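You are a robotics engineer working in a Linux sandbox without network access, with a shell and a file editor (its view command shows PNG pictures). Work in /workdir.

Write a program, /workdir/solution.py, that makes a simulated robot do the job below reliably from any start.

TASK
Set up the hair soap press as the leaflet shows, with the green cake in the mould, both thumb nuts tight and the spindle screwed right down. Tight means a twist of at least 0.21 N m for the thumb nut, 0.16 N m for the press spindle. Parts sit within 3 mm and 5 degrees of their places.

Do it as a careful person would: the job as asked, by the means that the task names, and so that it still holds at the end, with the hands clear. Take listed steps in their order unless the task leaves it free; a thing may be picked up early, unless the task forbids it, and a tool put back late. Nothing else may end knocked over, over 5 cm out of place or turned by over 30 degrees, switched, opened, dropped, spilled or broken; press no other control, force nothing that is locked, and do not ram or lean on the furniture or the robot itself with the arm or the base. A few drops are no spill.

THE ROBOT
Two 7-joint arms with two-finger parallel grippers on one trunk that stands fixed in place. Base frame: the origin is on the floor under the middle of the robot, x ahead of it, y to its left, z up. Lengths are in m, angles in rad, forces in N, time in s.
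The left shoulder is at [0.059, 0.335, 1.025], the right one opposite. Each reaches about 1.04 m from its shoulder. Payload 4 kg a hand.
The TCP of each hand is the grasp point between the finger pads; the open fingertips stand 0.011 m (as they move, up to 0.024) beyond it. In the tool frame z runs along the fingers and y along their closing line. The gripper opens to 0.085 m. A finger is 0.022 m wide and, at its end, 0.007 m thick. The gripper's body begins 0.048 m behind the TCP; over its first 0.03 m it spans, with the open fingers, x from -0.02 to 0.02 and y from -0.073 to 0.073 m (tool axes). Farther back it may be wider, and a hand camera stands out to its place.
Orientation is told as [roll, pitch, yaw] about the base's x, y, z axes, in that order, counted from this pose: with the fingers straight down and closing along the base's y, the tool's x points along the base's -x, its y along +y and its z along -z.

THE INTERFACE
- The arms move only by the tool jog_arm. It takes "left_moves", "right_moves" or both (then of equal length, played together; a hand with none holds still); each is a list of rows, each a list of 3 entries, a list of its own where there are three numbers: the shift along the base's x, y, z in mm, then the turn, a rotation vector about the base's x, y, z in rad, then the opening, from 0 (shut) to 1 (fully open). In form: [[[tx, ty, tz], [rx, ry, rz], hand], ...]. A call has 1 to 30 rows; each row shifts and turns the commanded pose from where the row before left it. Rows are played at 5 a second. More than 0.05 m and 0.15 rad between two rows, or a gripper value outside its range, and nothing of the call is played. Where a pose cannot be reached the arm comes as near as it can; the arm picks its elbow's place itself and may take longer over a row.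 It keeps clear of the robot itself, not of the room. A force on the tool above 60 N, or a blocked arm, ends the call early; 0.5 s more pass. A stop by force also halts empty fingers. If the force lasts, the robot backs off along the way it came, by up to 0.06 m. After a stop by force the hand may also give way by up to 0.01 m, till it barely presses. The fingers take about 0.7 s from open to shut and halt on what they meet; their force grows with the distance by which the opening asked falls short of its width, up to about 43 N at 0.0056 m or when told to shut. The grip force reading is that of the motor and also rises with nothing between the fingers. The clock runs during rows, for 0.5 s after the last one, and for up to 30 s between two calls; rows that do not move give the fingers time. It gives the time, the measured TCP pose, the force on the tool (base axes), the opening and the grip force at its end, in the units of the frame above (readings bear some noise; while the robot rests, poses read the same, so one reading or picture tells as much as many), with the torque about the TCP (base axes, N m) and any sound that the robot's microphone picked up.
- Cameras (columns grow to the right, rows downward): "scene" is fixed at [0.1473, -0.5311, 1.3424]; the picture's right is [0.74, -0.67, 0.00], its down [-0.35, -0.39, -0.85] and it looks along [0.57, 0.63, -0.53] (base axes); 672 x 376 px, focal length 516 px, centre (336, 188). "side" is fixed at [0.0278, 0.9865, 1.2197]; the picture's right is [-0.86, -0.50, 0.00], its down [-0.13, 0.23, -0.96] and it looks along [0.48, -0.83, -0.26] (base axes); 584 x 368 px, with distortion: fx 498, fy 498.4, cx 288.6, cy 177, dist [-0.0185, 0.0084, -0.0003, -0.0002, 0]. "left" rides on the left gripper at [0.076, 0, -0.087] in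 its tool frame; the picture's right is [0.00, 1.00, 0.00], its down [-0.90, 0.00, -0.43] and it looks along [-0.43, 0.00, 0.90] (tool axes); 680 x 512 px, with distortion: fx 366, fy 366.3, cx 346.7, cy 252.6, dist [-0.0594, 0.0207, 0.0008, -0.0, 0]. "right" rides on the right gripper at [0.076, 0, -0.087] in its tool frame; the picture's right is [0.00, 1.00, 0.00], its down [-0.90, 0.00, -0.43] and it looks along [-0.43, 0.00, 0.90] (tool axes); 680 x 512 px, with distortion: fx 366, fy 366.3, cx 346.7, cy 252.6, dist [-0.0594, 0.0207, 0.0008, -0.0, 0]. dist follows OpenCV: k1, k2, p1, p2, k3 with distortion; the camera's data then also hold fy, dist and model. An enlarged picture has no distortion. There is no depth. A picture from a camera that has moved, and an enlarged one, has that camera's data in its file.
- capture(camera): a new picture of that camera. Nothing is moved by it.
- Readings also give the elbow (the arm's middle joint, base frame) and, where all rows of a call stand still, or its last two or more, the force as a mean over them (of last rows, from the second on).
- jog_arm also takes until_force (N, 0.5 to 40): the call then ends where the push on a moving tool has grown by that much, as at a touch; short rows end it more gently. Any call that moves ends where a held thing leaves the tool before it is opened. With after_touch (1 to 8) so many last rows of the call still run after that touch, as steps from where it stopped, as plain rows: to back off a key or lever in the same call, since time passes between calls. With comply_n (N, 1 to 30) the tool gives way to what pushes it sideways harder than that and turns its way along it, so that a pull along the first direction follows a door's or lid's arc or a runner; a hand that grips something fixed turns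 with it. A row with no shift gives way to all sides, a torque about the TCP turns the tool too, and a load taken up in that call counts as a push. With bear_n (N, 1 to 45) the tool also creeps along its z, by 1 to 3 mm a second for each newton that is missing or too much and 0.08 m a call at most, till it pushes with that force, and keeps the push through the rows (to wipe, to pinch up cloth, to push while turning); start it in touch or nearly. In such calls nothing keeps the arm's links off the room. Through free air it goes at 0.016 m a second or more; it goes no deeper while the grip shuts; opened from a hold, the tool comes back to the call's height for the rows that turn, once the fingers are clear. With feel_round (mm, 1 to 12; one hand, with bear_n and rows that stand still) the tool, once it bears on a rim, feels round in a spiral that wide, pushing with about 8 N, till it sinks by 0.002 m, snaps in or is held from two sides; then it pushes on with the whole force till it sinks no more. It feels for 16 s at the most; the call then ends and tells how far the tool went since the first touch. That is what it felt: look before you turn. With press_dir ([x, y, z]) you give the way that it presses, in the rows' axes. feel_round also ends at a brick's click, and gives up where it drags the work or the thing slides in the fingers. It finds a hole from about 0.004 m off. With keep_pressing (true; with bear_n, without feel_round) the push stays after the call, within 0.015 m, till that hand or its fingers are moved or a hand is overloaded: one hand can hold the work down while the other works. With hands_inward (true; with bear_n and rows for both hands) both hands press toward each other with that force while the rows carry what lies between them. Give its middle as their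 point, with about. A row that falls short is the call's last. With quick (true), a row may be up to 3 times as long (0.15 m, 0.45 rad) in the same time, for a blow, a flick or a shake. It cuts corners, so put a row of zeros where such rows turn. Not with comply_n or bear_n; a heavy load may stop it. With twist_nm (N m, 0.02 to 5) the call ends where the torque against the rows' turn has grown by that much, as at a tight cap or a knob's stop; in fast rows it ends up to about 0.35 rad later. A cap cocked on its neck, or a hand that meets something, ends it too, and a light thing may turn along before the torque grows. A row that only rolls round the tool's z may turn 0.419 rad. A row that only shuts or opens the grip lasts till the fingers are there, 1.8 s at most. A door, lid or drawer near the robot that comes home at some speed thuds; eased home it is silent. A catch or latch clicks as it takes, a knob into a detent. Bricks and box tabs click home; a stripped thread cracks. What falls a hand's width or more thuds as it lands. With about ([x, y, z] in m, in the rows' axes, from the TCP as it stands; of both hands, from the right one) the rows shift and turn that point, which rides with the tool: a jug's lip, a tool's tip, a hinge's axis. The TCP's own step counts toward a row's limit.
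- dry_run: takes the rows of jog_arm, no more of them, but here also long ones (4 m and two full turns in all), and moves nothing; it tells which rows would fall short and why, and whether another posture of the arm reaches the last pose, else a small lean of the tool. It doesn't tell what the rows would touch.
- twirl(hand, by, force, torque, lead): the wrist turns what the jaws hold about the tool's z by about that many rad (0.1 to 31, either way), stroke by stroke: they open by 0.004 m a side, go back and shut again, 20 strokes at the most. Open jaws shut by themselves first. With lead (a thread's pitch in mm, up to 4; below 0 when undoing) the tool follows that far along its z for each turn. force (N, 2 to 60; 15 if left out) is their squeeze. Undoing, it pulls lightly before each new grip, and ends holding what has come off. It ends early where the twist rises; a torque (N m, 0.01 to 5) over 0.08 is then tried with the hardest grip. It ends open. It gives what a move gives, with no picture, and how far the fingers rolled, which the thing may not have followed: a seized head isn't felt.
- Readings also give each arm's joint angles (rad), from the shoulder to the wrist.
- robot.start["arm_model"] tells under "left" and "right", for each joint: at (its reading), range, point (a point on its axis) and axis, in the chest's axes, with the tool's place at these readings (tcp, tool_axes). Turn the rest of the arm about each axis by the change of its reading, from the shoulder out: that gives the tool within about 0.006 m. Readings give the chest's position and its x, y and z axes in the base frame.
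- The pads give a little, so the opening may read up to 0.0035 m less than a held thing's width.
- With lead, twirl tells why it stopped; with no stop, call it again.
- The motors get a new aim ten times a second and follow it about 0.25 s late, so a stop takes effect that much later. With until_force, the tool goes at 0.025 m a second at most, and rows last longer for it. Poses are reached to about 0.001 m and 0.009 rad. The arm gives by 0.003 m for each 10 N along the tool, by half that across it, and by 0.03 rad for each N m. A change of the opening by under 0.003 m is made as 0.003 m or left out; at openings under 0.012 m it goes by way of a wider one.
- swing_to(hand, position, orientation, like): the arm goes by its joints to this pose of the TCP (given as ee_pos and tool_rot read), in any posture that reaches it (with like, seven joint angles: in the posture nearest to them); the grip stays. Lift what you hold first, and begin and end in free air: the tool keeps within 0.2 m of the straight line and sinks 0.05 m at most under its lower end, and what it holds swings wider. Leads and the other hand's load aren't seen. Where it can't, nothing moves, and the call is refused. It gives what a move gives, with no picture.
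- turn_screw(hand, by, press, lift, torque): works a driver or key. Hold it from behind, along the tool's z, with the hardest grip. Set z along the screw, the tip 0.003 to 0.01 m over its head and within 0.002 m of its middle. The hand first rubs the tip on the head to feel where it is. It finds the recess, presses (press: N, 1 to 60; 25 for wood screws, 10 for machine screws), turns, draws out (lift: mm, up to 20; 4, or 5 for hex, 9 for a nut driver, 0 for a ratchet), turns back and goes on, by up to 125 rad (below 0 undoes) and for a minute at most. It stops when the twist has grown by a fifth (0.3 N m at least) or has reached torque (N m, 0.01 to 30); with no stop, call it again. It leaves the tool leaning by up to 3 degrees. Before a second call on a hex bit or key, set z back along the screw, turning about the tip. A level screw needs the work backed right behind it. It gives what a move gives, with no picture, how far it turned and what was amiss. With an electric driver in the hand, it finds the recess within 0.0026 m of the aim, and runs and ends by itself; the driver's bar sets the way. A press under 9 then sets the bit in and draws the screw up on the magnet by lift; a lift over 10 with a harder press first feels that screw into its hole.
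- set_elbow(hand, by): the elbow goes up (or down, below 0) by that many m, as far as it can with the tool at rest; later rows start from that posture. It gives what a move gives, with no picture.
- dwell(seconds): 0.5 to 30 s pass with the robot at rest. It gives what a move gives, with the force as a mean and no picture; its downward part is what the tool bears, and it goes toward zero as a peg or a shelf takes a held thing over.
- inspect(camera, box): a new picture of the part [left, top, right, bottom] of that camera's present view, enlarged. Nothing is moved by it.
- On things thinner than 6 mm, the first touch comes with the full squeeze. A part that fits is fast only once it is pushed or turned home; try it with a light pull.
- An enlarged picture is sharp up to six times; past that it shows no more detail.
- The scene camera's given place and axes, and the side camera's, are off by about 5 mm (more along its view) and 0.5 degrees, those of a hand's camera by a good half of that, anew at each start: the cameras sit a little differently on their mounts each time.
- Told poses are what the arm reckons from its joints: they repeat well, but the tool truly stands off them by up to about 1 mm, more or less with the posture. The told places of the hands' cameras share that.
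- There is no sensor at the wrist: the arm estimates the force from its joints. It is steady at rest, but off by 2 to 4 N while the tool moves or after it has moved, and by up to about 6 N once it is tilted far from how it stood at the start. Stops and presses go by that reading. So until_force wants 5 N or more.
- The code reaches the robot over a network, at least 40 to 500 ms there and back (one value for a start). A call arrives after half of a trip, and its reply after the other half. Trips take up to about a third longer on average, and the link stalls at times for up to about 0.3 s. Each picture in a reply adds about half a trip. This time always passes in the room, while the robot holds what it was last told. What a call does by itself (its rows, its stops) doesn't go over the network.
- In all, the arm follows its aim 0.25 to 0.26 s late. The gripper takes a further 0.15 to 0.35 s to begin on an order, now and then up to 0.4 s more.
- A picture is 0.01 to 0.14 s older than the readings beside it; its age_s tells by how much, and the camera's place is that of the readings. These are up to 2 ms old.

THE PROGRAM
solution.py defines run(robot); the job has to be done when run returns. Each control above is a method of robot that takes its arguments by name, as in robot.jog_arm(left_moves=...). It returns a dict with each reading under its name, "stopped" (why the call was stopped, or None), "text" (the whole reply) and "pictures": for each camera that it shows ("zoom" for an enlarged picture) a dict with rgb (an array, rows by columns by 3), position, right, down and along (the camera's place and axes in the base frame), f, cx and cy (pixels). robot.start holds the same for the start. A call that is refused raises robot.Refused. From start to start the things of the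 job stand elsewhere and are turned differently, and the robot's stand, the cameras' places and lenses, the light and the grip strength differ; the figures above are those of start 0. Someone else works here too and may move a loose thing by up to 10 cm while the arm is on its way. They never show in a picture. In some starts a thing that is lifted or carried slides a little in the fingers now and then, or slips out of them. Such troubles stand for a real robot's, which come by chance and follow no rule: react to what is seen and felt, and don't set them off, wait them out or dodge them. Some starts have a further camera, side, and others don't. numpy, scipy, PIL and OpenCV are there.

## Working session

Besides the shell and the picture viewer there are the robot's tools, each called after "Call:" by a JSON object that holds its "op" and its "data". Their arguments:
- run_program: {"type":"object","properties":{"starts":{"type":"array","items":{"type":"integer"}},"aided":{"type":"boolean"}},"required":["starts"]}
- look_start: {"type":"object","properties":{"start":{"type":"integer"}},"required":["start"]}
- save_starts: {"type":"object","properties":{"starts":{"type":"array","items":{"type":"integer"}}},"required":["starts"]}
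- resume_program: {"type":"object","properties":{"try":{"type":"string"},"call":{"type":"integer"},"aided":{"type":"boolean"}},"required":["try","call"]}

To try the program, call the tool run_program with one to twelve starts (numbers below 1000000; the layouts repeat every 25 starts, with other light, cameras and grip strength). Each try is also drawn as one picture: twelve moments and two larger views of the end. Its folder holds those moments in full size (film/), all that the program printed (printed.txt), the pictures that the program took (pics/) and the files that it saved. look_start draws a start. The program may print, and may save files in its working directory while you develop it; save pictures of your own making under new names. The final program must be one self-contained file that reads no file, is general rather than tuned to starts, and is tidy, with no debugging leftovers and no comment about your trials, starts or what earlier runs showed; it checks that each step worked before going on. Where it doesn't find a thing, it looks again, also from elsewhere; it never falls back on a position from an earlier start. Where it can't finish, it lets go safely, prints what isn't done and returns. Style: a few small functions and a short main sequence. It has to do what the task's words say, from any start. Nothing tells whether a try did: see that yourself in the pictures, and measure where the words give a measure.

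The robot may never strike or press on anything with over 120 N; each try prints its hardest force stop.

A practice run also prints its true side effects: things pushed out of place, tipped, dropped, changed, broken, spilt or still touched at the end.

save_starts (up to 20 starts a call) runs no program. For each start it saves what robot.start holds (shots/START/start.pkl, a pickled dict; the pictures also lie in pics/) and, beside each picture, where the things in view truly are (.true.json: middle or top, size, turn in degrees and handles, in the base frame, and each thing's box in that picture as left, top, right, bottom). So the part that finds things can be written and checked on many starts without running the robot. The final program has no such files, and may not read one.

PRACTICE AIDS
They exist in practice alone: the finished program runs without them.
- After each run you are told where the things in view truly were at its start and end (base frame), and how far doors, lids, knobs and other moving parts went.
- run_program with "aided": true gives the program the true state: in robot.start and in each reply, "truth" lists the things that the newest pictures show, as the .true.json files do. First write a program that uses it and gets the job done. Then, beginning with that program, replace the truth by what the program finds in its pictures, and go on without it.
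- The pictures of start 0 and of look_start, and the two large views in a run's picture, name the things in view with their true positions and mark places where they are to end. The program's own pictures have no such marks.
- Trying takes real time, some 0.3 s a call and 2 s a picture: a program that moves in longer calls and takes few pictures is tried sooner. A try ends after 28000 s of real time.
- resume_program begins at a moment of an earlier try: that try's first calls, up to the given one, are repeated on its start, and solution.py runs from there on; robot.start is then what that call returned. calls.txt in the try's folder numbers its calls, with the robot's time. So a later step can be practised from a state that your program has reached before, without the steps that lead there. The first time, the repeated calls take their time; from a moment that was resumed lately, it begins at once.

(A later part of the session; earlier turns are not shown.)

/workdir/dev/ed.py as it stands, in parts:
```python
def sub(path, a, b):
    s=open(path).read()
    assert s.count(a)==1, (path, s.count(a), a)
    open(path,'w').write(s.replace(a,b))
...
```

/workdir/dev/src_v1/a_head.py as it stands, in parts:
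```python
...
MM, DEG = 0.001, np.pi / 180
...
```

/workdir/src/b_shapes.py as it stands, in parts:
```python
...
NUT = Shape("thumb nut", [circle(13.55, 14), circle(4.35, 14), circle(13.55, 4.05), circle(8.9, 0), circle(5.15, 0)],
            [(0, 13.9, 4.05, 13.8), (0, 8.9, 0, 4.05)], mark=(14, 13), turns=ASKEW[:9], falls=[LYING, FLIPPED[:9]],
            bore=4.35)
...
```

```bash
cd /workdir; cat src/g_job.py; cat dev/hooks.py dev/r4.py dev/build.sh dev/final.sh dev/sum.sh dev/ed.py
```

```text
# ---------------------------------------------------------------- the job

# A part is centred at x (mm) of the one it goes on. Heights of its underside, in mm over the base's: where it first
# enters, where the hand lets go, where it then rests, and where it ends. A thread has a pitch (mm) and a twist (N m).
Step = namedtuple("Step", "shape on x enters let_go rests ends pitch twist", defaults=(0, 0))
STEPS = (Step(DIE, BASE, 0, 14, 9, 9, 9),
         Step(RING, DIE, 0, 27, 17, 17, 17),
         Step(CAKE, RING, 0, 61, 55, 27, 27),
         Step(PISTON, RING, 0, 61, 49, 49, 49),
         Step(BRIDGE, BASE, 0, 108, 85, 85, 85),
         Step(NUT, BASE, POST, 108, 106.5, 106.5, 99, 1.25, 0.21),
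         Step(NUT, BASE, -POST, 108, 106.5, 106.5, 99, 1.25, 0.21),
         Step(SPINDLE, BRIDGE, 0, 99, 91.5, 91, 81, 1.75, 0.16))
SPARE_TURNS = 5  # fingers that slip on a tight nut still draw it a little tighter
FIRM = 20 * DEG  # a stroke that the twist stops within this angle has met a part that no longer turns


def support(bench, step):
    return next(part for part in bench.press if part.shape is step.on)


def seat(bench, step, height):
    """The step's part as it would sit on the press at that height."""
    base = bench.press[0].pose
    x, y, _ = (base if step.shape is CAKE else support(bench, step).pose) @ (step.x * MM, 0, 0)
    return Thing(step.shape, Pose((x, y, base.p[2] + height * MM), turn(z=base.yaw)))


def sight_part(bench, arm, part):
    """Sees that the part still lies before the fingers, corrects its pose, and gives the correction."""
    view = arm.look(part.middle, part.shape.radius + 0.01)
    view.screens = bench.neighbours(part) + bench.press
    score, pose = slide(view, part)
    log("again %.2f" % tinted([view], part.shape, pose)[0], Thing(part.shape, pose), score, part)  # dev
    show(view, Thing(part.shape, pose))  # dev
    keep("again", [view])  # dev
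    if score * (0.4 + 0.6 * tinted([view], part.shape, pose)[0]) < 0.55 * part.shape.sure:
        raise Trouble(f"the {part.shape.name} has been moved")
    shift = (pose @ part.shape.middle - part.middle) * (score > 0.45)
    part.pose += shift
    return shift


def pick(bench, part, step):
    """Takes the part up with the arm that does it best."""
    seated, nearer = seat(bench, step, step.let_go), bench.nearer(part)
    bench.measure(nearer, part)
    arm, grip, take, aside = plan_carry(bench, bench.arms, part, seated)
    if arm is not nearer:
        bench.measure(arm, part)
        arm, grip, take, aside = plan_carry(bench, [arm], part, seated)
    if arm is not bench.gauge:
        bench.measure_press(arm)
    arm.opening, bench.way = grip.width + PLAY, (arm, grip)
    arm.travel(take + -STANDOFF * take.axis, bench.ceiling)
    take = take + sight_part(bench, arm, part)
    arm.move(take, step=0.004, until_force=7)
    arm.close(grip, part)
    note("width", arm.width, "tool error", (arm.tool.p - take.p) / MM, "grip", DEV["last"][arm.side + "_grasp_force"])  # dev
    arm.load, arm.taken_at = Thing(part.shape, take.inv @ part.pose + (arm.tool.inv @ take.p) * (1, 0, 1)), arm.aim
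    bench.loose.remove(part)
    arm.move(arm.aim + UP * 0.03, step=0.008)
    return arm, grip, aside


def let_go(arm):
    """Opens the fingers a little, and draws them back."""
    arm.grip(max(arm.opening, arm.width + PLAY))
    arm.load, arm.aim = None, arm.tool
    arm.move(arm.aim + -STANDOFF * arm.aim.axis, step=0.008)


def set_down(bench, arm, put):
    """Lowers the load onto the bench at that tool pose, and lets go."""
    with suppress(*bench.troubles):
        arm.travel(put + UP * 0.015, bench.ceiling)
    arm.lower(put.p[2] - 2 * MM, 6)
    note("DOWN", bool(DEV["last"].get("stopped")), (arm.tool.p - put.p) / MM, arm.force)  # dev
    let_go(arm)


def sight_load(arm):
    """Corrects the pose of the load, which may have slid or swung between the pads."""
    shape, held = arm.load.shape, arm.tool @ arm.load.pose
    view = arm.look(held @ shape.middle, shape.radius + 0.012, at_load=True)
    keep("load", [view])  # dev
    score, pose = settle([view], shape, held, 2 * MM)
    swings = [turn(*angle * DEG * arm.tool.R[:, 1]) @ held.R for angle in range(-30, 31, 6)]
    score, pose = best([(score + 0.05, pose), locate([view], shape, held @ shape.middle, swings, (0.01,) * 3, 2 * MM)])
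    load_log("load", arm, score, Thing(shape, arm.tool.inv @ pose))  # dev
    show(view, Thing(shape, pose))  # dev
    if score < 0.8 * shape.sure:
        raise Trouble(f"the {shape.name} is not well in the hand")
    arm.load.pose = arm.tool.inv @ pose


def sight_seat(bench, arm, step):
    """Corrects the pose of the press by what the camera shows past the load."""
    part = support(bench, step)
    view = arm.look(seat(bench, step, step.enters).pose.p, step.shape.radius + 0.008)
    view.screens = bench.press[1:]
    score, pose = slide(view, part)
    log("near", Thing(part.shape, pose), score, part)  # dev
    show(view, Thing(part.shape, pose))  # dev
    keep("near", [view])  # dev
    if score < 0.35:
        raise Trouble("the press has been moved")
    bench.move_press(pose @ part.pose.inv @ bench.press[0].pose)


def line_up(bench, arm, grip, step):
    """Holds the load upright beside its place, looks at both, and gives the tool pose that seats it."""
    def put():
        cost, tool = easiest(bench, arm, seat(bench, step, step.let_go + 3), arm.load.pose.inv, grip.width)
        note("put cost %.2f" % cost, arm.unfold(tool)[3:] / DEG)  # dev
        if cost == np.inf:
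            raise Trouble(f"the place of the {step.shape.name} is out of reach")
        return tool + UP * -3 * MM

    for _ in range(3):
        tool = put()
        ahead = (tool.R[:, 0] * np.sign(tool.R[2, 0] + 0.02) + tool.axis) * (1, 1, 0)
        beside = tool + -ahead / norm(ahead) * (2 * step.shape.breadth + 0.01)
        arm.travel(arm.raised(beside, bench.ceiling), bench.ceiling)
        sight_load(arm)
        if (arm.tool @ arm.load.pose).tilt < DEG:
            break
    if step.shape is not SPINDLE:  # its knob hides the hole
        sight_seat(bench, arm, step)
    return put()


def insert(bench, arm, grip, step):
    """Brings the load over its place, lowers it till it sits, and lets go."""
    for _ in range(3):
        put = line_up(bench, arm, grip, step)
        above = put + UP * (step.enters - step.let_go + 6) * MM
        arm.travel(above, bench.ceiling)
        arm.lower(put.p[2] - MM, 6)
        note("PUT", bool(DEV["last"].get("stopped")), (arm.tool.p - put.p) / MM, arm.force)  # dev
        if arm.tool.p[2] - put.p[2] > 3 * MM:
            arm.feel_down()
            note("FELT", (arm.tool.p - put.p) / MM, arm.force)  # dev
        if arm.tool.p[2] - put.p[2] < 3 * MM:
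            return let_go(arm)
        arm.move(arm.aim + UP * (above.p[2] - arm.aim.p[2]), step=0.004)
    raise Trouble(f"the {step.shape.name} does not go in")


def carry(bench, step):
    """Takes the nearest part of the step's kind to its place (True), or sets it down so that it can be taken there."""
    if not bench.lying(step.shape):
        raise Trouble(f"the {step.shape.name} was not found")
    place = seat(bench, step, step.rests).middle
    part = min(bench.lying(step.shape), key=lambda part: norm(part.middle - place))
    arm, grip, aside = pick(bench, part, step)
    if aside:
        return set_down(bench, arm, aside)
    insert(bench, arm, grip, step)
    return True


def find_on_press(bench, step):
    """The step's part as it lies at its place on the press, well or badly."""
    views = bench.measure_press(bench.gauge or bench.nearer(bench.press[0]), seat(bench, step, step.rests))
    wanted = seat(bench, step, (step.rests + step.ends) / 2)
    spins = yaws(3, 60 * DEG) if step.shape is SPINDLE else [wanted.pose.R]
    score, pose = locate(views, step.shape, wanted.middle, spins, (0.004, 0.004, 0.006), 2 * MM)
    if score < 0.55:
        turns = [tilt @ spin for tilt in LEANING for spin in spins]
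        askew = locate(views, step.shape, wanted.middle + UP * 0.02, turns, (0.012, 0.012, 0.02), 4 * MM)
        score, pose = best([(score, pose), askew])
    log("ON PRESS", Thing(step.shape, pose), score, bench.press[0])  # dev
    show(views[1], Thing(step.shape, pose))  # dev
    if score < step.shape.sure or pose.p[2] < seat(bench, step, step.ends - 12).pose.p[2]:
        raise Trouble(f"the {step.shape.name} is not on the press")
    return Thing(step.shape, pose)


def free_hands(bench):
    """Sets what a hand still holds back where it was taken, and opens the fingers."""
    for arm in bench.arms:
        if arm.opening < WIDEST:
            arm.grip(arm.opening)
            if arm.load:
                bench.dropped.add(arm.load.shape)
            with suppress(*bench.troubles):
                if arm.load and arm.width > 0.015:
                    set_down(bench, arm, arm.taken_at)
                else:
                    let_go(arm)


def attempt(bench, action, *arguments):
    """The action's result; after trouble None, with the hands free again."""
    try:
        return action(bench, *arguments)
    except bench.troubles as trouble:
        print(f"Trouble: {trouble}.")
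        bench.failures[bench.way] += 1
        bench.way = None
        free_hands(bench)


def mount(bench, step):
    """Gets the step's part into its place, and counts it to the press."""
    for _ in range(10):
        placed = attempt(bench, carry, step)
        part, wanted = attempt(bench, find_on_press, step), seat(bench, step, step.rests)
        if part:
            off = part.middle - wanted.middle
            if norm(off[:2]) < 4 * MM and -5 * MM < off[2] < 2.2 * MM and part.pose.tilt < 5 * DEG:
                return bench.press.append(Thing(step.shape, wanted.pose + off * (1, 1, 0)))
        if not (placed and part):
            attempt(bench, Bench.survey)
        if part and (placed or not bench.lying(step.shape)):
            bench.loose.append(part)
    raise Trouble(f"the {step.shape.name} is not in its place")


def stroke(arm, part, grip, headings, pitch, home, twist):
    """Turns the part clockwise over the headings, following it down to its home, till that twist; gives the angle."""
    def tool(heading):
        height = max(part.pose.p[2] - (headings[0] - heading) / (2 * np.pi) * pitch * MM, home.p[2])
        return Pose((*home.p[:2], height), turn(z=heading)) @ grip.pose

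    def heading():
        return headings[0] + wrap((arm.aim @ grip.pose.inv).yaw - headings[0] + 1.5) - 1.5

    def arc(end):
        return [tool(k) for k in np.linspace(heading(), end, int(abs(end - heading()) / (7.5 * DEG)) + 2)[1:]]

    arm.follow(arc(headings[0]))
    arm.close(grip, part)
    arm.play(arc(headings[1]), twist_nm=twist)
    note("  stroke %.0f stop %d at %.2f z %.1f" % ((headings[0] - heading()) / DEG, bool(DEV["last"].get("stopped")), twist, (part.pose.p[2] - home.p[2]) / MM), arm.force)  # dev
    part.pose = Pose((tool(heading()) @ grip.pose.inv).p)
    arm.grip(grip.width + PLAY)
    return headings[0] - heading()


def screw_down(bench, step):
    """Turns the last part till it goes no further, and tells whether it then holds the twist and is down."""
    part = bench.press[-1]
    arm, grip, headings = plan_strokes(bench, part, seat(bench, step, step.ends).pose)
    bench.way = arm, grip
    bench.measure_press(arm)
    home = seat(bench, step, step.ends).pose
    start = Pose((*home.p[:2], part.pose.p[2]), turn(z=headings[0])) @ grip.pose
    arm.opening = grip.width + PLAY
    arm.travel(start + -STANDOFF * start.axis, bench.ceiling)
    arm.move(start, step=0.004, until_force=7)
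    turns, stops = (part.pose.p[2] - home.p[2]) / (step.pitch * MM) + SPARE_TURNS, 0
    while turns > 0 and stops < 3:
        turned = stroke(arm, part, grip, headings, step.pitch, home, step.twist + 0.2)
        turns, stops = turns - turned / (2 * np.pi), stops + 1 if turned < FIRM else 0
    short = headings[0], headings[0] - 50 * DEG
    held = sum(stroke(arm, part, grip, short, step.pitch, home, step.twist) < FIRM for _ in range(4))
    let_go(arm)
    return held >= 2 and find_on_press(bench, step).middle[2] - seat(bench, step, step.ends).middle[2] < 4.5 * MM


def tighten(bench, step):
    for _ in range(5):
        tight = attempt(bench, screw_down, step)
        if tight:
            return
        if tight is None:
            attempt(bench, Bench.survey)
    raise Trouble(f"the {step.shape.name} is not tight")


def prepare(bench):
    for arm in bench.arms:
        arm.swing(bench.lookout(arm, *LOOKOUTS[0][0]), bench.ceiling)
        arm.calibrate()
    bench.survey()


def run(robot):
    robot = Spy(robot)  # dev
    bench, to_do = Bench(robot), list(STEPS)
    DEV["bench"] = bench  # dev
    try:
        prepare(bench)
        for step in STEPS:
            checkpoint(bench, robot)  # dev
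            mount(bench, step)
            if step.pitch:
                checkpoint(bench, robot, "t")  # dev
                tighten(bench, step)
            to_do.remove(step)
    except bench.troubles as trouble:
        print(f"Stopped: {trouble}. Not done: {', '.join(step.shape.name for step in to_do)}.")
    for arm in bench.arms:
        attempt(bench, Bench.park, arm)
    checkpoint(bench, robot)  # dev


# ---------------------------------------------------------------- dev hooks
import pickle, time
np.set_printoptions(precision=2, suppress=True, linewidth=200)
DEV = dict(truth={}, n=0, last=None, leaf=1.0)
def note(*a):
    print(*a)
def truth_near(shape, c):
    T = DEV["truth"].get(shape.name, [])
    return min(T, key=lambda t: norm(c - t["centre"])) if T else None
def log(tag, thing, score=0, rel=None):
    s = ""
    c = thing.pose @ (UP * thing.shape.height / 2)
    t = truth_near(thing.shape, c)
    if t:
        s = " err %s tilt %d" % (np.round((c - t["centre"]) / MM, 1), t["tilt"])
    if rel is not None:
        s += " rel %s yaw %.2f" % (np.round((rel.pose.inv @ thing.pose.p) / MM, 1), (rel.pose.inv @ thing.pose).yaw / DEG)
    print(tag, thing.shape.name, "%.2f" % score, np.round(c / MM).astype(int), "tilt %.1f" % (thing.pose.tilt / DEG) + s)
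def load_log(tag, arm, score, seen):
    held = arm.load
    c = arm.tool @ held.pose @ (UP * held.shape.height / 2)
    t = truth_near(held.shape, c)
    s = " TRUE %s tilt %d vs %.1f" % (arm.tool.R.T @ (t["centre"] - c) / MM, t["tilt"], (arm.tool @ held.pose).tilt / DEG) if t else ""
    print("load", tag, "%.2f" % score, "shift", (seen.middle - held.middle) / MM, "tilt", np.cross(held.pose.axis, seen.pose.axis) / DEG, "width", arm.width, s)
def true_height(arm, part):
    return ""
def truths():
    b = np.array(DEV['truth']['press base'][0]['centre'])
    print('TRUE', {n.split()[-1]: [np.round((np.array(t['centre']) - b) / MM, 1).tolist() + [t['tilt']] for t in T] for n, T in DEV['truth'].items() if norm((np.array(T[0]['centre']) - b)[:2]) < 0.08})
def work(bench, robot, first, mounted=False):
    for step in STEPS[first:]:
        if not mounted:
            checkpoint(bench, robot); mount(bench, step)
        mounted = False
        if step.pitch:
            checkpoint(bench, robot, "t"); tighten(bench, step)
    for arm in bench.arms: bench.park(arm)
    checkpoint(bench, robot)
def watch(arm, poses):
    b = DEV.get("bench")
    if b and b.furniture:
        pts = np.vstack([hand_points(0.04), arm.load.points]) if arm.load else hand_points(0.04)
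        g = min(b.furniture[2].gaps(p @ pts).min() for p in poses[::2])
        if g < 0.015: print("   !! leaflet gap %.0f" % (g / MM))
def show(view, *things):
    im = np.clip(view.rgb * (0.6 + 0.4 * view.free[..., None]), 0, 255).astype(np.uint8)
    for t in things:
        for a in view.outline(t.shape, t.pose)[1]:
            cv2.circle(im, tuple(int(k) for k in np.clip(np.round(a * 16), -1e6, 1e6)), 18, (255, 0, 255), -1, cv2.LINE_AA, 4)
    cv2.imwrite("v%03d_%s.jpg" % (DEV["n"], things[0].shape.name.split()[-1]), im[..., ::-1]); DEV["n"] += 1
class Spy:
    def __init__(self, robot):
        self._r = robot; self.start = robot.start; self.Refused = robot.Refused; self.calls = 0; self._note(robot.start); self.t0 = time.time()
    def _note(self, r):
        if "left_force" in r: DEV["last"] = r
        new = {}
        for t in r.get("truth", []):
            if "centre" in t: new.setdefault(t["name"], []).append(t)
        DEV["truth"].update(new)
    def __getattr__(self, name):
        f = getattr(self._r, name)
        def call(**k):
            try:
                r = f(**k)
            except self.Refused as e:
                print("   [REFUSED %s]" % name, str(e)[:300]); raise
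            self.calls += 1; self._note(r)
            if r.get("stopped") and "as much as was asked" not in str(r["stopped"]): print("   [stop %d]" % self.calls, str(r["stopped"])[:250])
            for line in r["text"].split("\n"):
                if any(w in line.lower() for w in ("sound", "heard", "short", "click", "thud", "crack")) and name != "dry_run": print("   [%d %s]" % (self.calls, name), line[:250])
            for s in ("left", "right"):
                if name in ("jog_arm", "swing_to") and (s + "_moves" in k or k.get("hand") == s):
                    j = np.array(r[s + "_joint angles"]); lim = np.array([3.054, 2.199, 3.054, 2.53, 3.054, 2.042, 3.054])
                    if (abs(j) > lim - 0.15).any() or abs(r[s + "_elbow"][1]) < 0.05 or r[s + "_elbow"][2] < 1.0 or (name == "swing_to" and DEV.get("joints")):
                        print("   [%d joints %s]" % (self.calls, s), j, "elbow", r[s + "_elbow"])
            return r
        return call
def checkpoint(bench, robot, tag=''):
    print("=== checkpoint", str(len(bench.press)) + tag, "calls", robot.calls, "time", DEV["last"]["time"], "real %.0f cpu %.0f" % (time.time() - robot.t0, time.process_time()))
    if "press base" in DEV["truth"] and len(bench.press) in (5, 9): truths()
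    enc = lambda ts: [(t.shape.name, t.pose.p, t.pose.R) for t in ts]
    pickle.dump(dict(f=enc(bench.furniture), l=enc(bench.loose), p=enc(bench.press), arms=[(a.shoulder, a.camera.p, a.camera.R, a.opening) for a in bench.arms]), open("state%d%s.pkl" % (len(bench.press), tag), "wb"))
def resumed(robot, path):
    st = pickle.load(open(path, "rb"))
    if "arm_model" not in robot.start:
        robot.start["arm_model"] = {s: {"point": [0, a[0] - robot.start["chest position"]]} for s, a in zip(("left", "right"), st["arms"])}
    robot = Spy(robot)
    bench = Bench(robot); DEV["bench"] = bench
    S = {s.name: s for s in globals().values() if isinstance(s, Shape)}
    dec = lambda ts: [Thing(S[n], Pose(p, R)) for n, p, R in ts]
    bench.furniture, bench.loose, bench.press = dec(st["f"]), dec(st["l"]), dec(st["p"])
    bench.surveys = 1
    for a, s in zip(bench.arms, st["arms"]): a.camera = Pose(s[1], s[2]); a.opening = s[3]
    return bench, robot
def keep(tag, views):
    pickle.dump([dict(rgb=cv2.imencode(".png", np.clip(v.rgb, 0, 255).round().astype(np.uint8))[1], free=cv2.imencode(".png", v.free)[1], p=v.camera.p, R=v.camera.R, f=v.f, centre=v.centre) for v in views] + [dict(DEV["truth"])], open("k%03d_%s.pkl" % (DEV["n"], tag), "wb")); DEV["n"] += 1

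_run = run
def run(robot):
    if robot.start["time"] < 1:
        return _run(robot)
    bench, robot = resumed(robot, "/workdir/runs/037_start6/state1.pkl")
    bench.survey()
    work(bench, robot, 0)
#!/bin/bash
cd /workdir; cat src/[a-z]_*.py "$@" > solution.py; python3 -c "import ast;ast.parse(open('solution.py').read())" && wc -l solution.py
#!/bin/bash
cd /workdir; cat src/[a-z]_*.py | grep -v '# dev$' > solution.py; python3 -c "import ast;ast.parse(open('solution.py').read())" && wc -l solution.py
awk 'length>120 {print FILENAME": "FNR": "length}' solution.py
#!/bin/bash
# short digest of runs
for d in "$@"; do echo "#### $d"; awk '
/^  stroke/ {s=s" "$2($4==1?"!":""); next}
/the torque grew/ {next}
/joints/ {j++; if (j<3) print substr($0,1,130); next}
/^base|^survey|^put cost|neighbour|^calibrated|^measure|^again|^near|^width|^load|^PUT|^ON PRESS/ {if (ENVIRON["V"]) {if (s) print "strokes"s; s=""; print substr($0,1,130)}; next}
{if (s) print "strokes"s; s=""; print substr($0,1,($1=="TRUE"?330:150))}' /workdir/runs/$d/printed.txt; done
def sub(path, a, b):
    s=open(path).read()
    assert s.count(a)==1, (path, s.count(a), a)
    open(path,'w').write(s.replace(a,b))
A,B,C,D,E,F,G=('/workdir/src/'+n+'.py' for n in ('a_head','b_shapes','c_vision','d_arm','e_plan','f_bench','g_job'))
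H='/workdir/dev/hooks.py'
```

```bash
cd /workdir/dev; cat > /tmp/e1.py <<'EOF'
from ed import *
sub(G, """            if norm(off[:2]) < 4 * MM and -5 * MM < off[2] < 2.2 * MM and part.pose.tilt < 5 * DEG:
""", """            unthreaded = step.shape is NUT and off[2] < -5 * MM
            if norm(off[:2]) < 4 * MM and off[2] < 2.2 * MM and part.pose.tilt < 5 * DEG and not unthreaded:
""")
EOF
PYTHONPATH=. python3 /tmp/e1.py; cat x9.py r4.py t33.py; ls ../runs | tail -12; for d in ../runs/041_*; do echo $d; grep -v "^base\|^survey\|neighbour" $d/printed.txt | cut -c1-170 | tail -50; done
```

```text
def grasp(bench, arm, grip, take, part):
    arm.opening = grip.width + PLAY
    bench.park(bench.arms[arm is bench.arms[0]])
    arm.travel(take + -STANDOFF * take.axis, bench.ceiling)
    keep("again", [arm.look(part.middle, part.shape.radius + 0.01)])
    arm.move(take, step=0.004, until_force=7)
    arm.close(grip, part)
    note("width", arm.width)
    arm.load, arm.taken_at = Thing(part.shape, take.inv @ part.pose + (arm.tool.inv @ take.p) * (1, 0, 1)), arm.aim
    bench.loose.remove(part)
    arm.move(arm.aim + UP * 0.03, step=0.008)

def set_down(bench, arm, grip, rest):
    put = easiest(bench, arm, rest, arm.load.pose.inv, grip.width)[1]
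    arm.travel(put + UP * 0.01, bench.ceiling)
    s = arm.lower(put.p[2] - 2 * MM, 6)
    note("DOWN", s, (arm.tool.p - put.p) / MM, arm.force, arm.unfold(put)[3:] / DEG)
    rest.pose = arm.tool @ arm.load.pose
    let_go(arm)
    bench.loose.append(rest)

def run(robot):
    robot = Spy(robot); bench = Bench(robot); DEV["bench"] = bench
    prepare(bench)
    rng = np.random.default_rng(int(robot.start["left_ee_pos"][2] * 1e4))
    parts = [bench.lying(s)[0] for s in (DIE, RING, CAKE, PISTON, NUT) if bench.lying(s)]
    for p in parts: bench.measure(bench.nearer(p), p)
    for stage, turns in enumerate((tipped(90 * DEG, 9), [turn(x=np.pi)])):
        for i, p in enumerate(parts):
            try:
                ts = [turns[k] for k in rng.permutation(len(turns))]
                way = plan_carry(bench, bench.arms, p, GRIPS[p.shape] + RIGHTING_GRIPS[p.shape], [Thing(p.shape, p.shape.resting(np.r_[p.middle[:2], .754], R)) for R in ts if bench.furniture[0].gaps(np.r_[p.middle[:2], .75][None] + .04 * grid((-1,1),(-1,1),[0])).max() < 0] + rests(bench, p, ts))
                if not way:
                    print("no way", p.shape.name); continue
                arm, grip, take, goal = way
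                grasp(bench, arm, grip, take, p)
                set_down(bench, arm, grip, goal)
                parts[i] = p = goal
                views = bench.close_views(arm, p.middle, p.shape.radius / 2 + 0.06)
                keep("fallen_" + p.shape.name.split()[-1], views)
                log("SET", p); print("   R", p.pose.axis)
                t = truth_near(p.shape, p.middle)
                R = p.pose.R
                if abs(t["tilt"] - p.pose.tilt / DEG) > 10:
                    R = turn(*np.cross(UP, p.pose.axis) / norm(np.cross(UP, p.pose.axis)) * (t["tilt"] * DEG - p.pose.tilt)) @ R
                p.pose = Pose(t["centre"] - R @ (UP * p.shape.height / 2), R)
            except bench.troubles as e:
                print("Trouble", e); free_hands(bench)
        for L in LOOKOUTS:
            keep("fsurvey", [bench.overview(arm, *l) for l in L for arm in bench.arms])
        checkpoint(bench, robot, "s%d" % stage)

_run = run
def run(robot):
    if robot.start["time"] < 1:
        return _run(robot)
    bench, robot = resumed(robot, "/workdir/runs/037_start6/state1.pkl")
    bench.survey()
    work(bench, robot, 0)
from off import *
S={s.name:s for s in (DIE,RING,CAKE,PISTON,NUT,SPINDLE,BRIDGE,BASE,STAND,BAR,CARTON)}
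def mk(T):
    b=Bench.__new__(Bench); t=T['work board'][0]
    board=Pose((*t['centre'][:2],TABLE_TOP),turn(z=(t['yaw']+90)*DEG))
    b.furniture=[Thing(BOARD, board), Thing(TABLE, Pose((0.94, 0, TABLE_TOP - TABLE.height))),Thing(LEAFLET, board @ Pose((0.065, 0, 0), turn(y=15 * DEG)) @ Pose((0.06, 0, 0)))]
    t=T['press base'][0]; b.press=[Thing(BASE,Pose((*t['centre'][:2],.754),turn(z=t['yaw']*DEG)))]; b.loose=[]; b.dropped={DIE,RING,CAKE,PISTON,NUT,SPINDLE}; b.surveys=0
    return b
def judge(f,shape,T,s,p,thr,tol=3):
    c=p@(UP*shape.height/2); t=min(T[shape.name],key=lambda t:norm(c-t['centre'])); e=(c-t['centre'])/MM
    tl=p.tilt/DEG; ok=abs(tl-t['tilt'])<8 or (shape in (RING,CAKE) and abs(180-tl-t['tilt'])<8)
    print('ok ' if ok and s>thr and norm(e)<tol else 'near' if s>thr and norm(e)<15 else 'BAD',f[14:],shape.name,'true',t['tilt'],'got %.0f %.2f'%(tl,s),e.round(1),flush=True)
def close(f,shape=None):
    vs,T=kept(f); v=vs[0]
    near=lambda t:norm(v.project(np.array(t['centre']))[0]-(340,256))
    shape=shape or min([s for s in S.values() if s.name in T],key=lambda s:min(map(near,T[s.name])))
    if not shape.falls: return
    t=min(T[shape.name],key=near)
    judge(f,shape,T,*mk(T).search_fallen(vs,shape,[np.array(t['centre'])+(.004,-.003,.003)],(.02,.02,.012)),shape.sure)
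def surv(f):
    vs,T=kept(f); b=mk(T)
    for view in vs: view.block_out(b.furniture[2].pose @ grid([-0.06], (-0.22, 0.22), (-0.02, 0.29)))
    for shape in LOOSE[:7]:
        t0=time.time(); s,p=b.find(vs,shape)
        if shape is not BRIDGE: print('%4.1fs'%(time.time()-t0),end=' '); judge(f,shape,T,s,p,.7*shape.sure,6)
        if s>.7*shape.sure: b.loose.append(Thing(shape,p)); block_out(vs,b.loose[-1])
if __name__=='__main__':
  if sys.argv[1]=='f':
    for f in sorted(glob.glob('/workdir/runs/041_start*/k*fallen_*')):
        if 'k007_fallen_die' not in f: close(f)
    for k in ('079','083','087','088'): close('/workdir/runs/040_start4/k%s_measure.pkl'%k,NUT)
    for f in sorted(glob.glob('/workdir/runs/0[34][09]_start*/k*measure*'))[1::2]: close(f)
  else:
    for f in sorted(glob.glob('/workdir/runs/041_start*/k*fsurvey*'))[int(sys.argv[2])::int(sys.argv[3])]: surv(f)
039_start10
039_start11
039_start12
039_start2
040_start29
040_start31
040_start4
040_start6
041_start0
041_start12
041_start5
041_start9
../runs/041_start0
plan soap cake cost 1.50 left grip 9 lean 75 tilt 0 -> 90 [-39.31 -63.87  -1.46] [0.62 0.24 0.78]
   [66 jog_arm] left hand out of reach, approached as far as the arm can: row 12 (row 12: joint 4 at its end (1 is at the shoulder); short by 0.006 m and 0.017 rad)
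   [66 joints left] [-0.46  1.43 -1.49  2.53 -0.45 -1.45  1.41] elbow [0.4271, 0.526, 1.0911]
Trouble the left arm fell short
   [67 joints left] [-0.46  1.43 -1.49  2.53 -0.45 -1.45  1.41] elbow [0.4271, 0.526, 1.0911]
   [68 joints left] [-0.46  1.44 -1.49  2.53 -0.43 -1.46  1.41] elbow [0.4271, 0.5258, 1.0869]
   [69 jog_arm] left hand out of reach, approached as far as the arm can: row 1 (row 1: joint 4 at its end (1 is at the shoulder); short by 0.006 m and 0.0 rad)
   [69 joints left] [-0.46  1.43 -1.49  2.53 -0.44 -1.46  1.41] elbow [0.4269, 0.5259, 1.0891]
plan press piston cost 1.50 left grip 9 lean 75 tilt 0 -> 90 [ -9.6  -74.38  -1.61] [0.61 0.24 0.78]
   [71 joints left] [-0.76  1.8  -1.17  2.15  0.19 -1.31  1.44] elbow [0.3519, 0.62, 0.934]
   [73 joints left] [-0.72  1.79 -1.18  2.04  0.17 -1.23  1.41] elbow [0.3631, 0.609, 0.94]
   [74 joints left] [-0.72  1.79 -1.17  2.03  0.19 -1.23  1.4 ] elbow [0.363, 0.6093, 0.937]
width 0.022
   [75 joints left] [-0.72  1.73 -1.22  2.07  0.12 -1.25  1.42] elbow [0.3671, 0.6109, 0.9629]
DOWN False [ 0.53  0.11 -0.32] [-1.6 -0.4  3.9] [-29.29  15.69   4.75]
SET press piston 0.00 [631 236 778] tilt 89.8 err [-0.  -1.5 -1.1] tilt 90
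   R [1. 0. 0.]
plan thumb nut cost 1.98 left grip 9 lean 75 tilt 0 -> 90 [ -3.09 -74.94  42.91] [0.64 0.13 0.77]
   [86 joints left] [ 0.81  1.47 -0.78  1.42 -0.8  -1.7   0.72] elbow [0.354, 0.0329, 1.0719]
   [88 joints left] [ 0.77  1.49 -0.77  1.35 -0.76 -1.63  0.76] elbow [0.366, 0.0431, 1.0629]
   [89 joints left] [ 0.77  1.49 -0.77  1.35 -0.76 -1.63  0.76] elbow [0.366, 0.0431, 1.0629]
width 0.028
   [90 joints left] [ 0.76  1.43 -0.78  1.39 -0.79 -1.64  0.78] elbow [0.3659, 0.0481, 1.088]
DOWN False [ 0.68 -1.48  0.37] [-1.2 -1.   4.7] [-9.64 11.49 57.74]
SET thumb nut 0.00 [651 134 768] tilt 89.8 err [-1.4  1.8 -0. ] tilt 90
   R [0.76 0.65 0.  ]
=== checkpoint 1s0 calls 123 time 346.5 real 231 cpu 64
no way flower die
plan mould ring cost 5.20 left grip 18 lean 105 tilt 90 -> 180 [ 10.26 -31.79 -82.12] [0.72 0.18 0.8 ]
width 0.0581
   [133 joints left] [-0.49  1.73 -1.26  0.64  0.05  1.35  1.84] elbow [0.4219, 0.5361, 0.9641]
   [134 joints left] [-0.49  1.74 -1.25  0.62  0.05  1.35  1.86] elbow [0.422, 0.5339, 0.9581]
DOWN True [-0.6  -0.29  0.69] [-3.4 -0.9  1.9] [-75.   -0.  -77.9]
   [135 joints left] [-0.49  1.74 -1.25  0.62  0.05  1.35  1.86] elbow [0.422, 0.5339, 0.9581]
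   [136 joints left] [-0.52  1.73 -1.25  0.57  0.04  1.44  1.86] elbow [0.4179, 0.5429, 0.9631]
SET mould ring 0.00 [722 179 777] tilt 179.8 err [-0.5 -0.3  0.7] tilt 180
   R [ 0. -0. -1.]
no way soap cake
plan press piston cost 3.04 left grip 6 lean 132 tilt 90 -> 180 [  8.13 -42.4    6.4 ] [0.63 0.24 0.78]
width 0.0486
DOWN False [-1.07  0.59  0.53] [-4.9 -1.   4. ] [-45.11  16.42  79.1 ]
SET press piston 0.00 [629 236 770] tilt 179.8 err [ 0.2  1.  -0. ] tilt 180
   R [-0. -0. -1.]
plan thumb nut cost 3.80 left grip 16 lean 120 tilt 90 -> 180 [  19.44  -23.14 -119.5 ] [0.65 0.13 0.77]
width 0.0276
   [162 joints left] [ 1.41  1.07  1.13  1.9   0.5   0.07 -1.71] elbow [0.1299, -0.035, 1.2232]
DOWN False [ 0.72 -1.16  1.22] [-0.1 -1.6  6.3] [ 20.52 -56.38  39.7 ]
SET thumb nut 0.00 [653 131 762] tilt 179.8 err [-0.2 -0.1  1.3] tilt 180
   R [ 0.  0. -1.]
=== checkpoint 1s1 calls 194 time 548.6 real 320 cpu 78
../runs/041_start12
width 0.058
DOWN False [ 0.88  0.19 -1.03] [ 1.8 -0.7  1.8] [  28.89  -35.42 -115.82]
SET mould ring 0.00 [ 644 -281  782] tilt 90.1 err [ 0.2 -0.3 -1. ] tilt 90
   R [-0.5  -0.87 -0.  ]
plan soap cake cost 1.89 left grip 3 lean 36 tilt 15 -> 90 [-22.84 -35.37   1.54] [0.67 0.13 0.78]
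width 0.0433
DOWN False [-0.84  0.45 -0.68] [-2.6 -1.1  5.5] [-46.77 -27.   136.48]
SET soap cake 0.00 [669 140 776] tilt 90.3 err [ 0.7 -1.1 -0.3] tilt 94
   R [-0.5   0.87 -0.01]
plan press piston cost 1.41 left grip 4 lean 48 tilt 0 -> 90 [-16.82 -44.96   4.76] [0.64 0.08 0.78]
width 0.0216
   [91 joints left] [1.03 0.94 0.48 1.14 0.4  1.16 1.12] elbow [0.2399, 0.0391, 1.2698]
   [92 joints left] [1.04 1.11 0.48 1.2  0.39 0.99 1.  ] elbow [0.256, 0.0071, 1.209]
   [93 joints left] [1.04 1.13 0.48 1.2  0.39 0.98 0.99] elbow [0.258, 0.0041, 1.2022]
DOWN False [ 0.48 -1.04 -0.51] [-2.2  2.  -0.6] [ 32.46 -28.14 -88.43]
   [94 joints left] [1.04 1.13 0.48 1.2  0.39 0.98 0.99] elbow [0.258, 0.003, 1.2011]
   [95 joints left] [1.07 1.09 0.47 1.18 0.39 1.04 0.99] elbow [0.2432, 0.003, 1.2159]
SET press piston 0.00 [633  65 778] tilt 90.1 err [ 0.4  3.1 -1.1] tilt 90
   R [-0.5  -0.86 -0.  ]
plan thumb nut cost 2.62 right grip 7 lean 60 tilt 0 -> 90 [-15.67 -57.92 -27.17] [ 0.62 -0.22  0.77]
width 0.0275
   [108 joints right] [ 1.19  0.89  1.36  1.86  2.1  -0.71  0.2 ] elbow [0.1941, -0.0283, 1.285]
   [109 joints right] [ 1.19  0.89  1.36  1.86  2.1  -0.71  0.19] elbow [0.1929, -0.0271, 1.2851]
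   [110 joints right] [ 1.06  1.02  1.08  1.94  1.73 -0.47  0.46] elbow [0.2431, -0.019, 1.2421]
   [111 joints right] [ 1.05  1.03  1.05  1.94  1.69 -0.45  0.49] elbow [0.2481, -0.0191, 1.2369]
DOWN True [ 0.78  0.28 -0.64] [ 0.3  0.2 -0.1] [-10.26 -28.19 147.66]
   [112 joints right] [ 1.05  1.03  1.05  1.94  1.69 -0.45  0.49] elbow [0.2481, -0.0191, 1.2369]
   [113 joints right] [ 1.12  0.97  1.12  1.98  1.8  -0.48  0.4 ] elbow [0.2201, -0.019, 1.259]
   [114 joints right] [ 1.2   0.98  1.58  2.06  1.66 -0.96 -2.17] elbow [0.1991, -0.0059, 1.255]
SET thumb nut 0.00 [ 617 -222  767] tilt 90.1 err [-2.1  0.1 -1. ] tilt 90
   R [-0.94  0.34 -0.  ]
=== checkpoint 1s0 calls 141 time 394.3 real 250 cpu 59
no way flower die
plan mould ring cost 2.90 right grip 18 lean 105 tilt 90 -> 180 [-22.94  -9.43  51.38] [ 0.64 -0.28  0.8 ]
width 0.058
   [151 joints right] [-1.19  1.78 -1.26  1.82  0.47  0.17  1.43] elbow [0.207, -0.7162, 0.943]
   [152 joints right] [-1.19  1.81 -1.26  1.8   0.48  0.18  1.45] elbow [0.2039, -0.714, 0.9298]
DOWN False [ 0.15 -0.19 -0.15] [ 1.5 -2.9  3.8] [ 57.45 -48.21  45.68]
   [153 joints right] [-1.19  1.82 -1.26  1.8   0.48  0.18  1.45] elbow [0.2039, -0.713, 0.9279]
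   [154 joints right] [-1.27  1.8  -1.26  1.83  0.48  0.24  1.46] elbow [0.1709, -0.7261, 0.9341]
SET mould ring 0.00 [ 644 -282  776] tilt 179.9 err [-0.5  0.2 -0.2] tilt 180
   R [ 0.  0. -1.]
no way soap cake
plan press piston cost 3.29 left grip 16 lean 120 tilt 90 -> 180 [-35.49  -0.42  78.45] [0.63 0.06 0.78]
width 0.0483
DOWN False [-0.09  0.6  -0.98] [-2.1 -0.4  2.8] [-30.   -51.96  -4.55]
SET press piston 0.00 [633  62 768] tilt 179.6 err [-1.1  1.5 -1.5] tilt 180
   R [-0.   -0.01 -1.  ]
no way thumb nut
=== checkpoint 1s1 calls 199 time 545.5 real 318 cpu 69
../runs/041_start5
width 0.0485
   [53 jog_arm] left hand out of reach, approached as far as the arm can: row 13 (row 13: joint 4 at its end (1 is at the shoulder); short by 0.002 m and 0.105 rad)
   [53 joints left] [-0.41  0.65 -0.57  2.53  0.1  -1.    0.35] elbow [0.2902, 0.4361, 1.361]
Trouble the left arm fell short
   [54 joints left] [-0.41  0.65 -0.57  2.53  0.1  -1.    0.35] elbow [0.2902, 0.4361, 1.361]
plan mould ring cost 2.05 left grip 13 lean 48 tilt 0 -> 90 [-47.99   0.93  96.39] [0.73 0.24 0.78]
width 0.0581
DOWN True [ 1.07 -0.67  0.32] [ 1.3 -0.7  1.5] [-29.87 -34.6   -4.6 ]
SET mould ring 0.00 [708 243 783] tilt 89.9 err [0.5 1.7 0.3] tilt 90
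   R [-0.94  0.34  0.  ]
plan soap cake cost 1.26 left grip 7 lean 60 tilt 0 -> 90 [ -2.43 -59.95   1.81] [0.55 0.3  0.78]
   [75 jog_arm] left hand out of reach, approached as far as the arm can: row 11 (row 11: joint 4 at its end (1 is at the shoulder); short by 0.007 m and 0.035 rad)
   [75 joints left] [-0.46  0.62 -0.76  2.53 -0.45 -0.94  0.56] elbow [0.2739, 0.443, 1.3691]
Trouble the left arm fell short
   [76 joints left] [-0.45  0.62 -0.76  2.53 -0.45 -0.94  0.56] elbow [0.2749, 0.4429, 1.3689]
   [77 joints left] [-0.45  0.62 -0.76  2.53 -0.45 -0.94  0.56] elbow [0.2739, 0.4428, 1.3688]
   [78 jog_arm] left hand out of reach, approached as far as the arm can: row 1 (row 1: joint 4 at its end (1 is at the shoulder); short by 0.004 m and 0.0 rad)
   [78 joints left] [-0.59  0.73 -0.99  2.53 -0.58 -1.03  0.76] elbow [0.2851, 0.491, 1.342]
plan press piston cost 1.14 left grip 5 lean 48 tilt 21 -> 90 [-25.28 -49.92  -4.36] [0.56 0.21 0.78]
width 0.0216
   [85 joints left] [0.98 0.94 0.61 1.23 0.27 1.37 0.65] elbow [0.2561, 0.049, 1.2689]
   [86 joints left] [0.96 1.11 0.56 1.26 0.24 1.21 0.53] elbow [0.2811, 0.0221, 1.2072]
Trouble the left arm was stopped on its way
   [87 joints left] [0.96 1.11 0.56 1.26 0.24 1.21 0.53] elbow [0.2821, 0.0221, 1.207]
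plan thumb nut cost 1.76 left grip 7 lean 60 tilt 0 -> 90 [-40.26 -44.49  -1.64] [0.56 0.19 0.77]
width 0.0281
DOWN True [ 0.71 -0.36  0.51] [ 0.4 -1.4  0.9] [-29.54   5.21  94.05]
SET thumb nut 0.00 [560 192 768] tilt 90.3 err [1.1 0.3 0.3] tilt 90
   R [ 0.18  0.98 -0.01]
=== checkpoint 1s0 calls 131 time 365.2 real 237 cpu 60
no way flower die
plan mould ring cost 2.70 left grip 20 lean 90 tilt 90 -> 180 [ -9.34   3.45 -11.7 ] [ 0.57 -0.13  0.8 ]
width 0.0581
   [142 joints left] [ 1.73  1.73  1.06  1.29  0.66  0.76 -2.4 ] elbow [0.003, -0.081, 0.9531]
   [143 joints left] [ 1.73  1.73  1.06  1.29  0.66  0.76 -2.4 ] elbow [0.0028, -0.0811, 0.954]
   [144 joints left] [ 1.73  1.74  1.06  1.27  0.65  0.76 -2.41] elbow [0.0052, -0.0801, 0.9471]
DOWN True [-0.7  -0.08  0.79] [ 2.4 -1.9  4.1] [ 15.63 -88.63  53.15]
   [145 joints left] [ 1.73  1.74  1.06  1.28  0.65  0.76 -2.41] elbow [0.0052, -0.0801, 0.9471]
   [146 joints left] [ 1.76  1.69  0.96  1.29  0.74  0.85 -2.46] elbow [-0.0112, -0.0806, 0.9689]
SET mould ring 0.00 [ 571 -127  777] tilt 180.0 err [-0.4 -0.1  0.7] tilt 180
   R [-0. -0. -1.]
no way soap cake
no way press piston
plan thumb nut cost 2.96 right grip 10 lean 105 tilt 90 -> 180 [14.43 -2.75 33.77] [0.56 0.19 0.77]
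width 0.0276
   [159 joints right] [ 1.22  1.18 -0.09  0.9   1.4   1.52  1.07] elbow [0.1969, 0.0329, 1.1869]
DOWN True [ 0.81  0.11 11.73] [ 0.2 -1.2  5.8] [-25.65 -70.48 112.22]
SET thumb nut 0.00 [560 192 773] tilt 179.7 err [-0.1  0.1 11.8] tilt 180
   R [ 0. -0. -1.]
=== checkpoint 1s1 calls 193 time 531.2 real 312 cpu 69
../runs/041_start9
   R [-0.94  0.34 -0.01]
plan press piston cost 2.45 left grip 7 lean 60 tilt 15 -> 90 [-19.71 -60.34   1.73] [ 0.64 -0.18  0.78]
width 0.022
   [90 joints left] [ 1.19  1.24  0.85  0.49 -0.11  1.3   1.02] elbow [0.2151, -0.038, 1.157]
DOWN False [ 1.6  -0.54 -0.04] [-1.3  0.3  2. ] [ 13.55 -39.13 -67.47]
SET press piston 0.00 [ 634 -191  778] tilt 90.0 err [-2.1  1.4 -0.7] tilt 90
   R [-0.5  -0.87  0.  ]
plan thumb nut cost 1.55 right grip 9 lean 75 tilt 0 -> 90 [ -0.29 -75.   -21.43] [ 0.59 -0.14  0.77]
   [101 joints right] [ 1.38  1.02  0.8   2.46 -0.55 -0.99 -0.65] elbow [0.1361, 0.0239, 1.24]
width 0.0273
DOWN False [ 0.88  1.09 -0.35] [ 0.6 -2.   3.1] [-9.64 11.49 19.  ]
SET thumb nut 0.00 [ 593 -134  767] tilt 90.0 err [-0.5  0.7 -0.7] tilt 90
   R [ 0.77  0.64 -0.  ]
=== checkpoint 1s0 calls 139 time 347.5 real 231 cpu 60
plan flower die cost 2.90 right grip 16 lean 120 tilt 180 -> 180 [ 38.79 -45.78  -0.36] [0.62 0.14 0.77]
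   [143 joints right] [ 1.12  1.09  0.62  1.93  0.25 -0.87 -0.68] elbow [0.2292, 0.004, 1.2181]
   [145 joints right] [ 1.09  1.14  0.6   1.81  0.24 -0.81 -0.69] elbow [0.2419, 0.0079, 1.1981]
   [146 joints right] [ 1.09  1.14  0.6   1.81  0.24 -0.81 -0.69] elbow [0.2419, 0.0079, 1.1981]
width 0.0587
   [147 joints right] [ 1.1   1.07  0.61  1.83  0.29 -0.76 -0.71] elbow [0.235, -0.0027, 1.225]
   [149 joints right] [ 1.1   1.11  0.61  1.82  0.25 -0.79 -0.71] elbow [0.236, 0.006, 1.2072]
   [150 joints right] [ 1.1   1.14  0.61  1.81  0.23 -0.81 -0.7 ] elbow [0.239, 0.01, 1.196]
DOWN False [-0.58 -0.11  0.2 ] [ 1.6 -2.3 -0.9] [ 38.57 -45.96  -0.64]
   [151 joints right] [ 1.1   1.15  0.61  1.81  0.23 -0.81 -0.7 ] elbow [0.24, 0.0099, 1.195]
   [152 joints right] [ 1.12  1.09  0.61  1.93  0.23 -0.87 -0.67] elbow [0.2279, 0.0039, 1.2169]
SET flower die 0.00 [619 145 763] tilt 179.9 err [-0.6  0.9  0.1] tilt 180
   R [-0.  0. -1.]
no way mould ring
plan soap cake cost 2.90 left grip 18 lean 105 tilt 91 -> 180 [14.28 10.19 -8.52] [ 0.57 -0.19  0.77]
width 0.0444
   [166 joints left] [ 1.78  1.69  1.22  1.71 -0.33 -0.32 -1.32] elbow [-0.017, -0.08, 0.969]
   [167 joints left] [ 1.78  1.71  1.22  1.7  -0.35 -0.32 -1.32] elbow [-0.017, -0.0788, 0.962]
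DOWN True [0.98 0.32 2.23] [-2.6  2.5 -0.9] [-25.65 -70.48  26.09]
   [168 joints left] [ 1.78  1.71  1.22  1.71 -0.35 -0.32 -1.32] elbow [-0.0171, -0.0789, 0.963]
SET soap cake 0.00 [ 573 -190  766] tilt 179.8 err [-0.7  0.2  1.2] tilt 180
   R [ 0.  0. -1.]
plan press piston cost 3.57 right grip 16 lean 120 tilt 90 -> 180 [-30.7    7.17  42.05] [0.65 0.23 0.78]
   [176 joints right] [ 0.43  1.2  -0.32  0.41  0.7   1.93  0.51] elbow [0.418, -0.172, 1.1801]
width 0.0488
DOWN False [ 0.58 -0.05  1.39] [ 0.5 -2.2  2. ] [ 45.96 -38.57   6.39]
   [187 joints right] [ 1.21  0.8   0.49  1.73 -0.12 -0.21 -0.34] elbow [0.1731, -0.049, 1.317]
SET press piston 0.00 [652 230 771] tilt 179.5 err [-0.6 -0.   0.9] tilt 180
   R [ 0.01  0.01 -1.  ]
plan thumb nut cost 4.31 right grip 8 lean 120 tilt 90 -> 180 [ 19.1  -23.12  19.89] [ 0.59 -0.14  0.77]
width 0.0275
   [197 joints right] [1.51 0.9  1.07 2.04 1.23 0.2  0.75] elbow [0.0888, 0.001, 1.2831]
DOWN False [-0.35  0.81  0.04] [ 2.2 -0.4  1.9] [-20.52 -56.38 138.5 ]
SET thumb nut 0.00 [ 594 -134  761] tilt 179.9 err [-0.3  0.8  0.1] tilt 180
   R [ 0. -0. -1.]
=== checkpoint 1s1 calls 229 time 569.2 real 329 cpu 70
```

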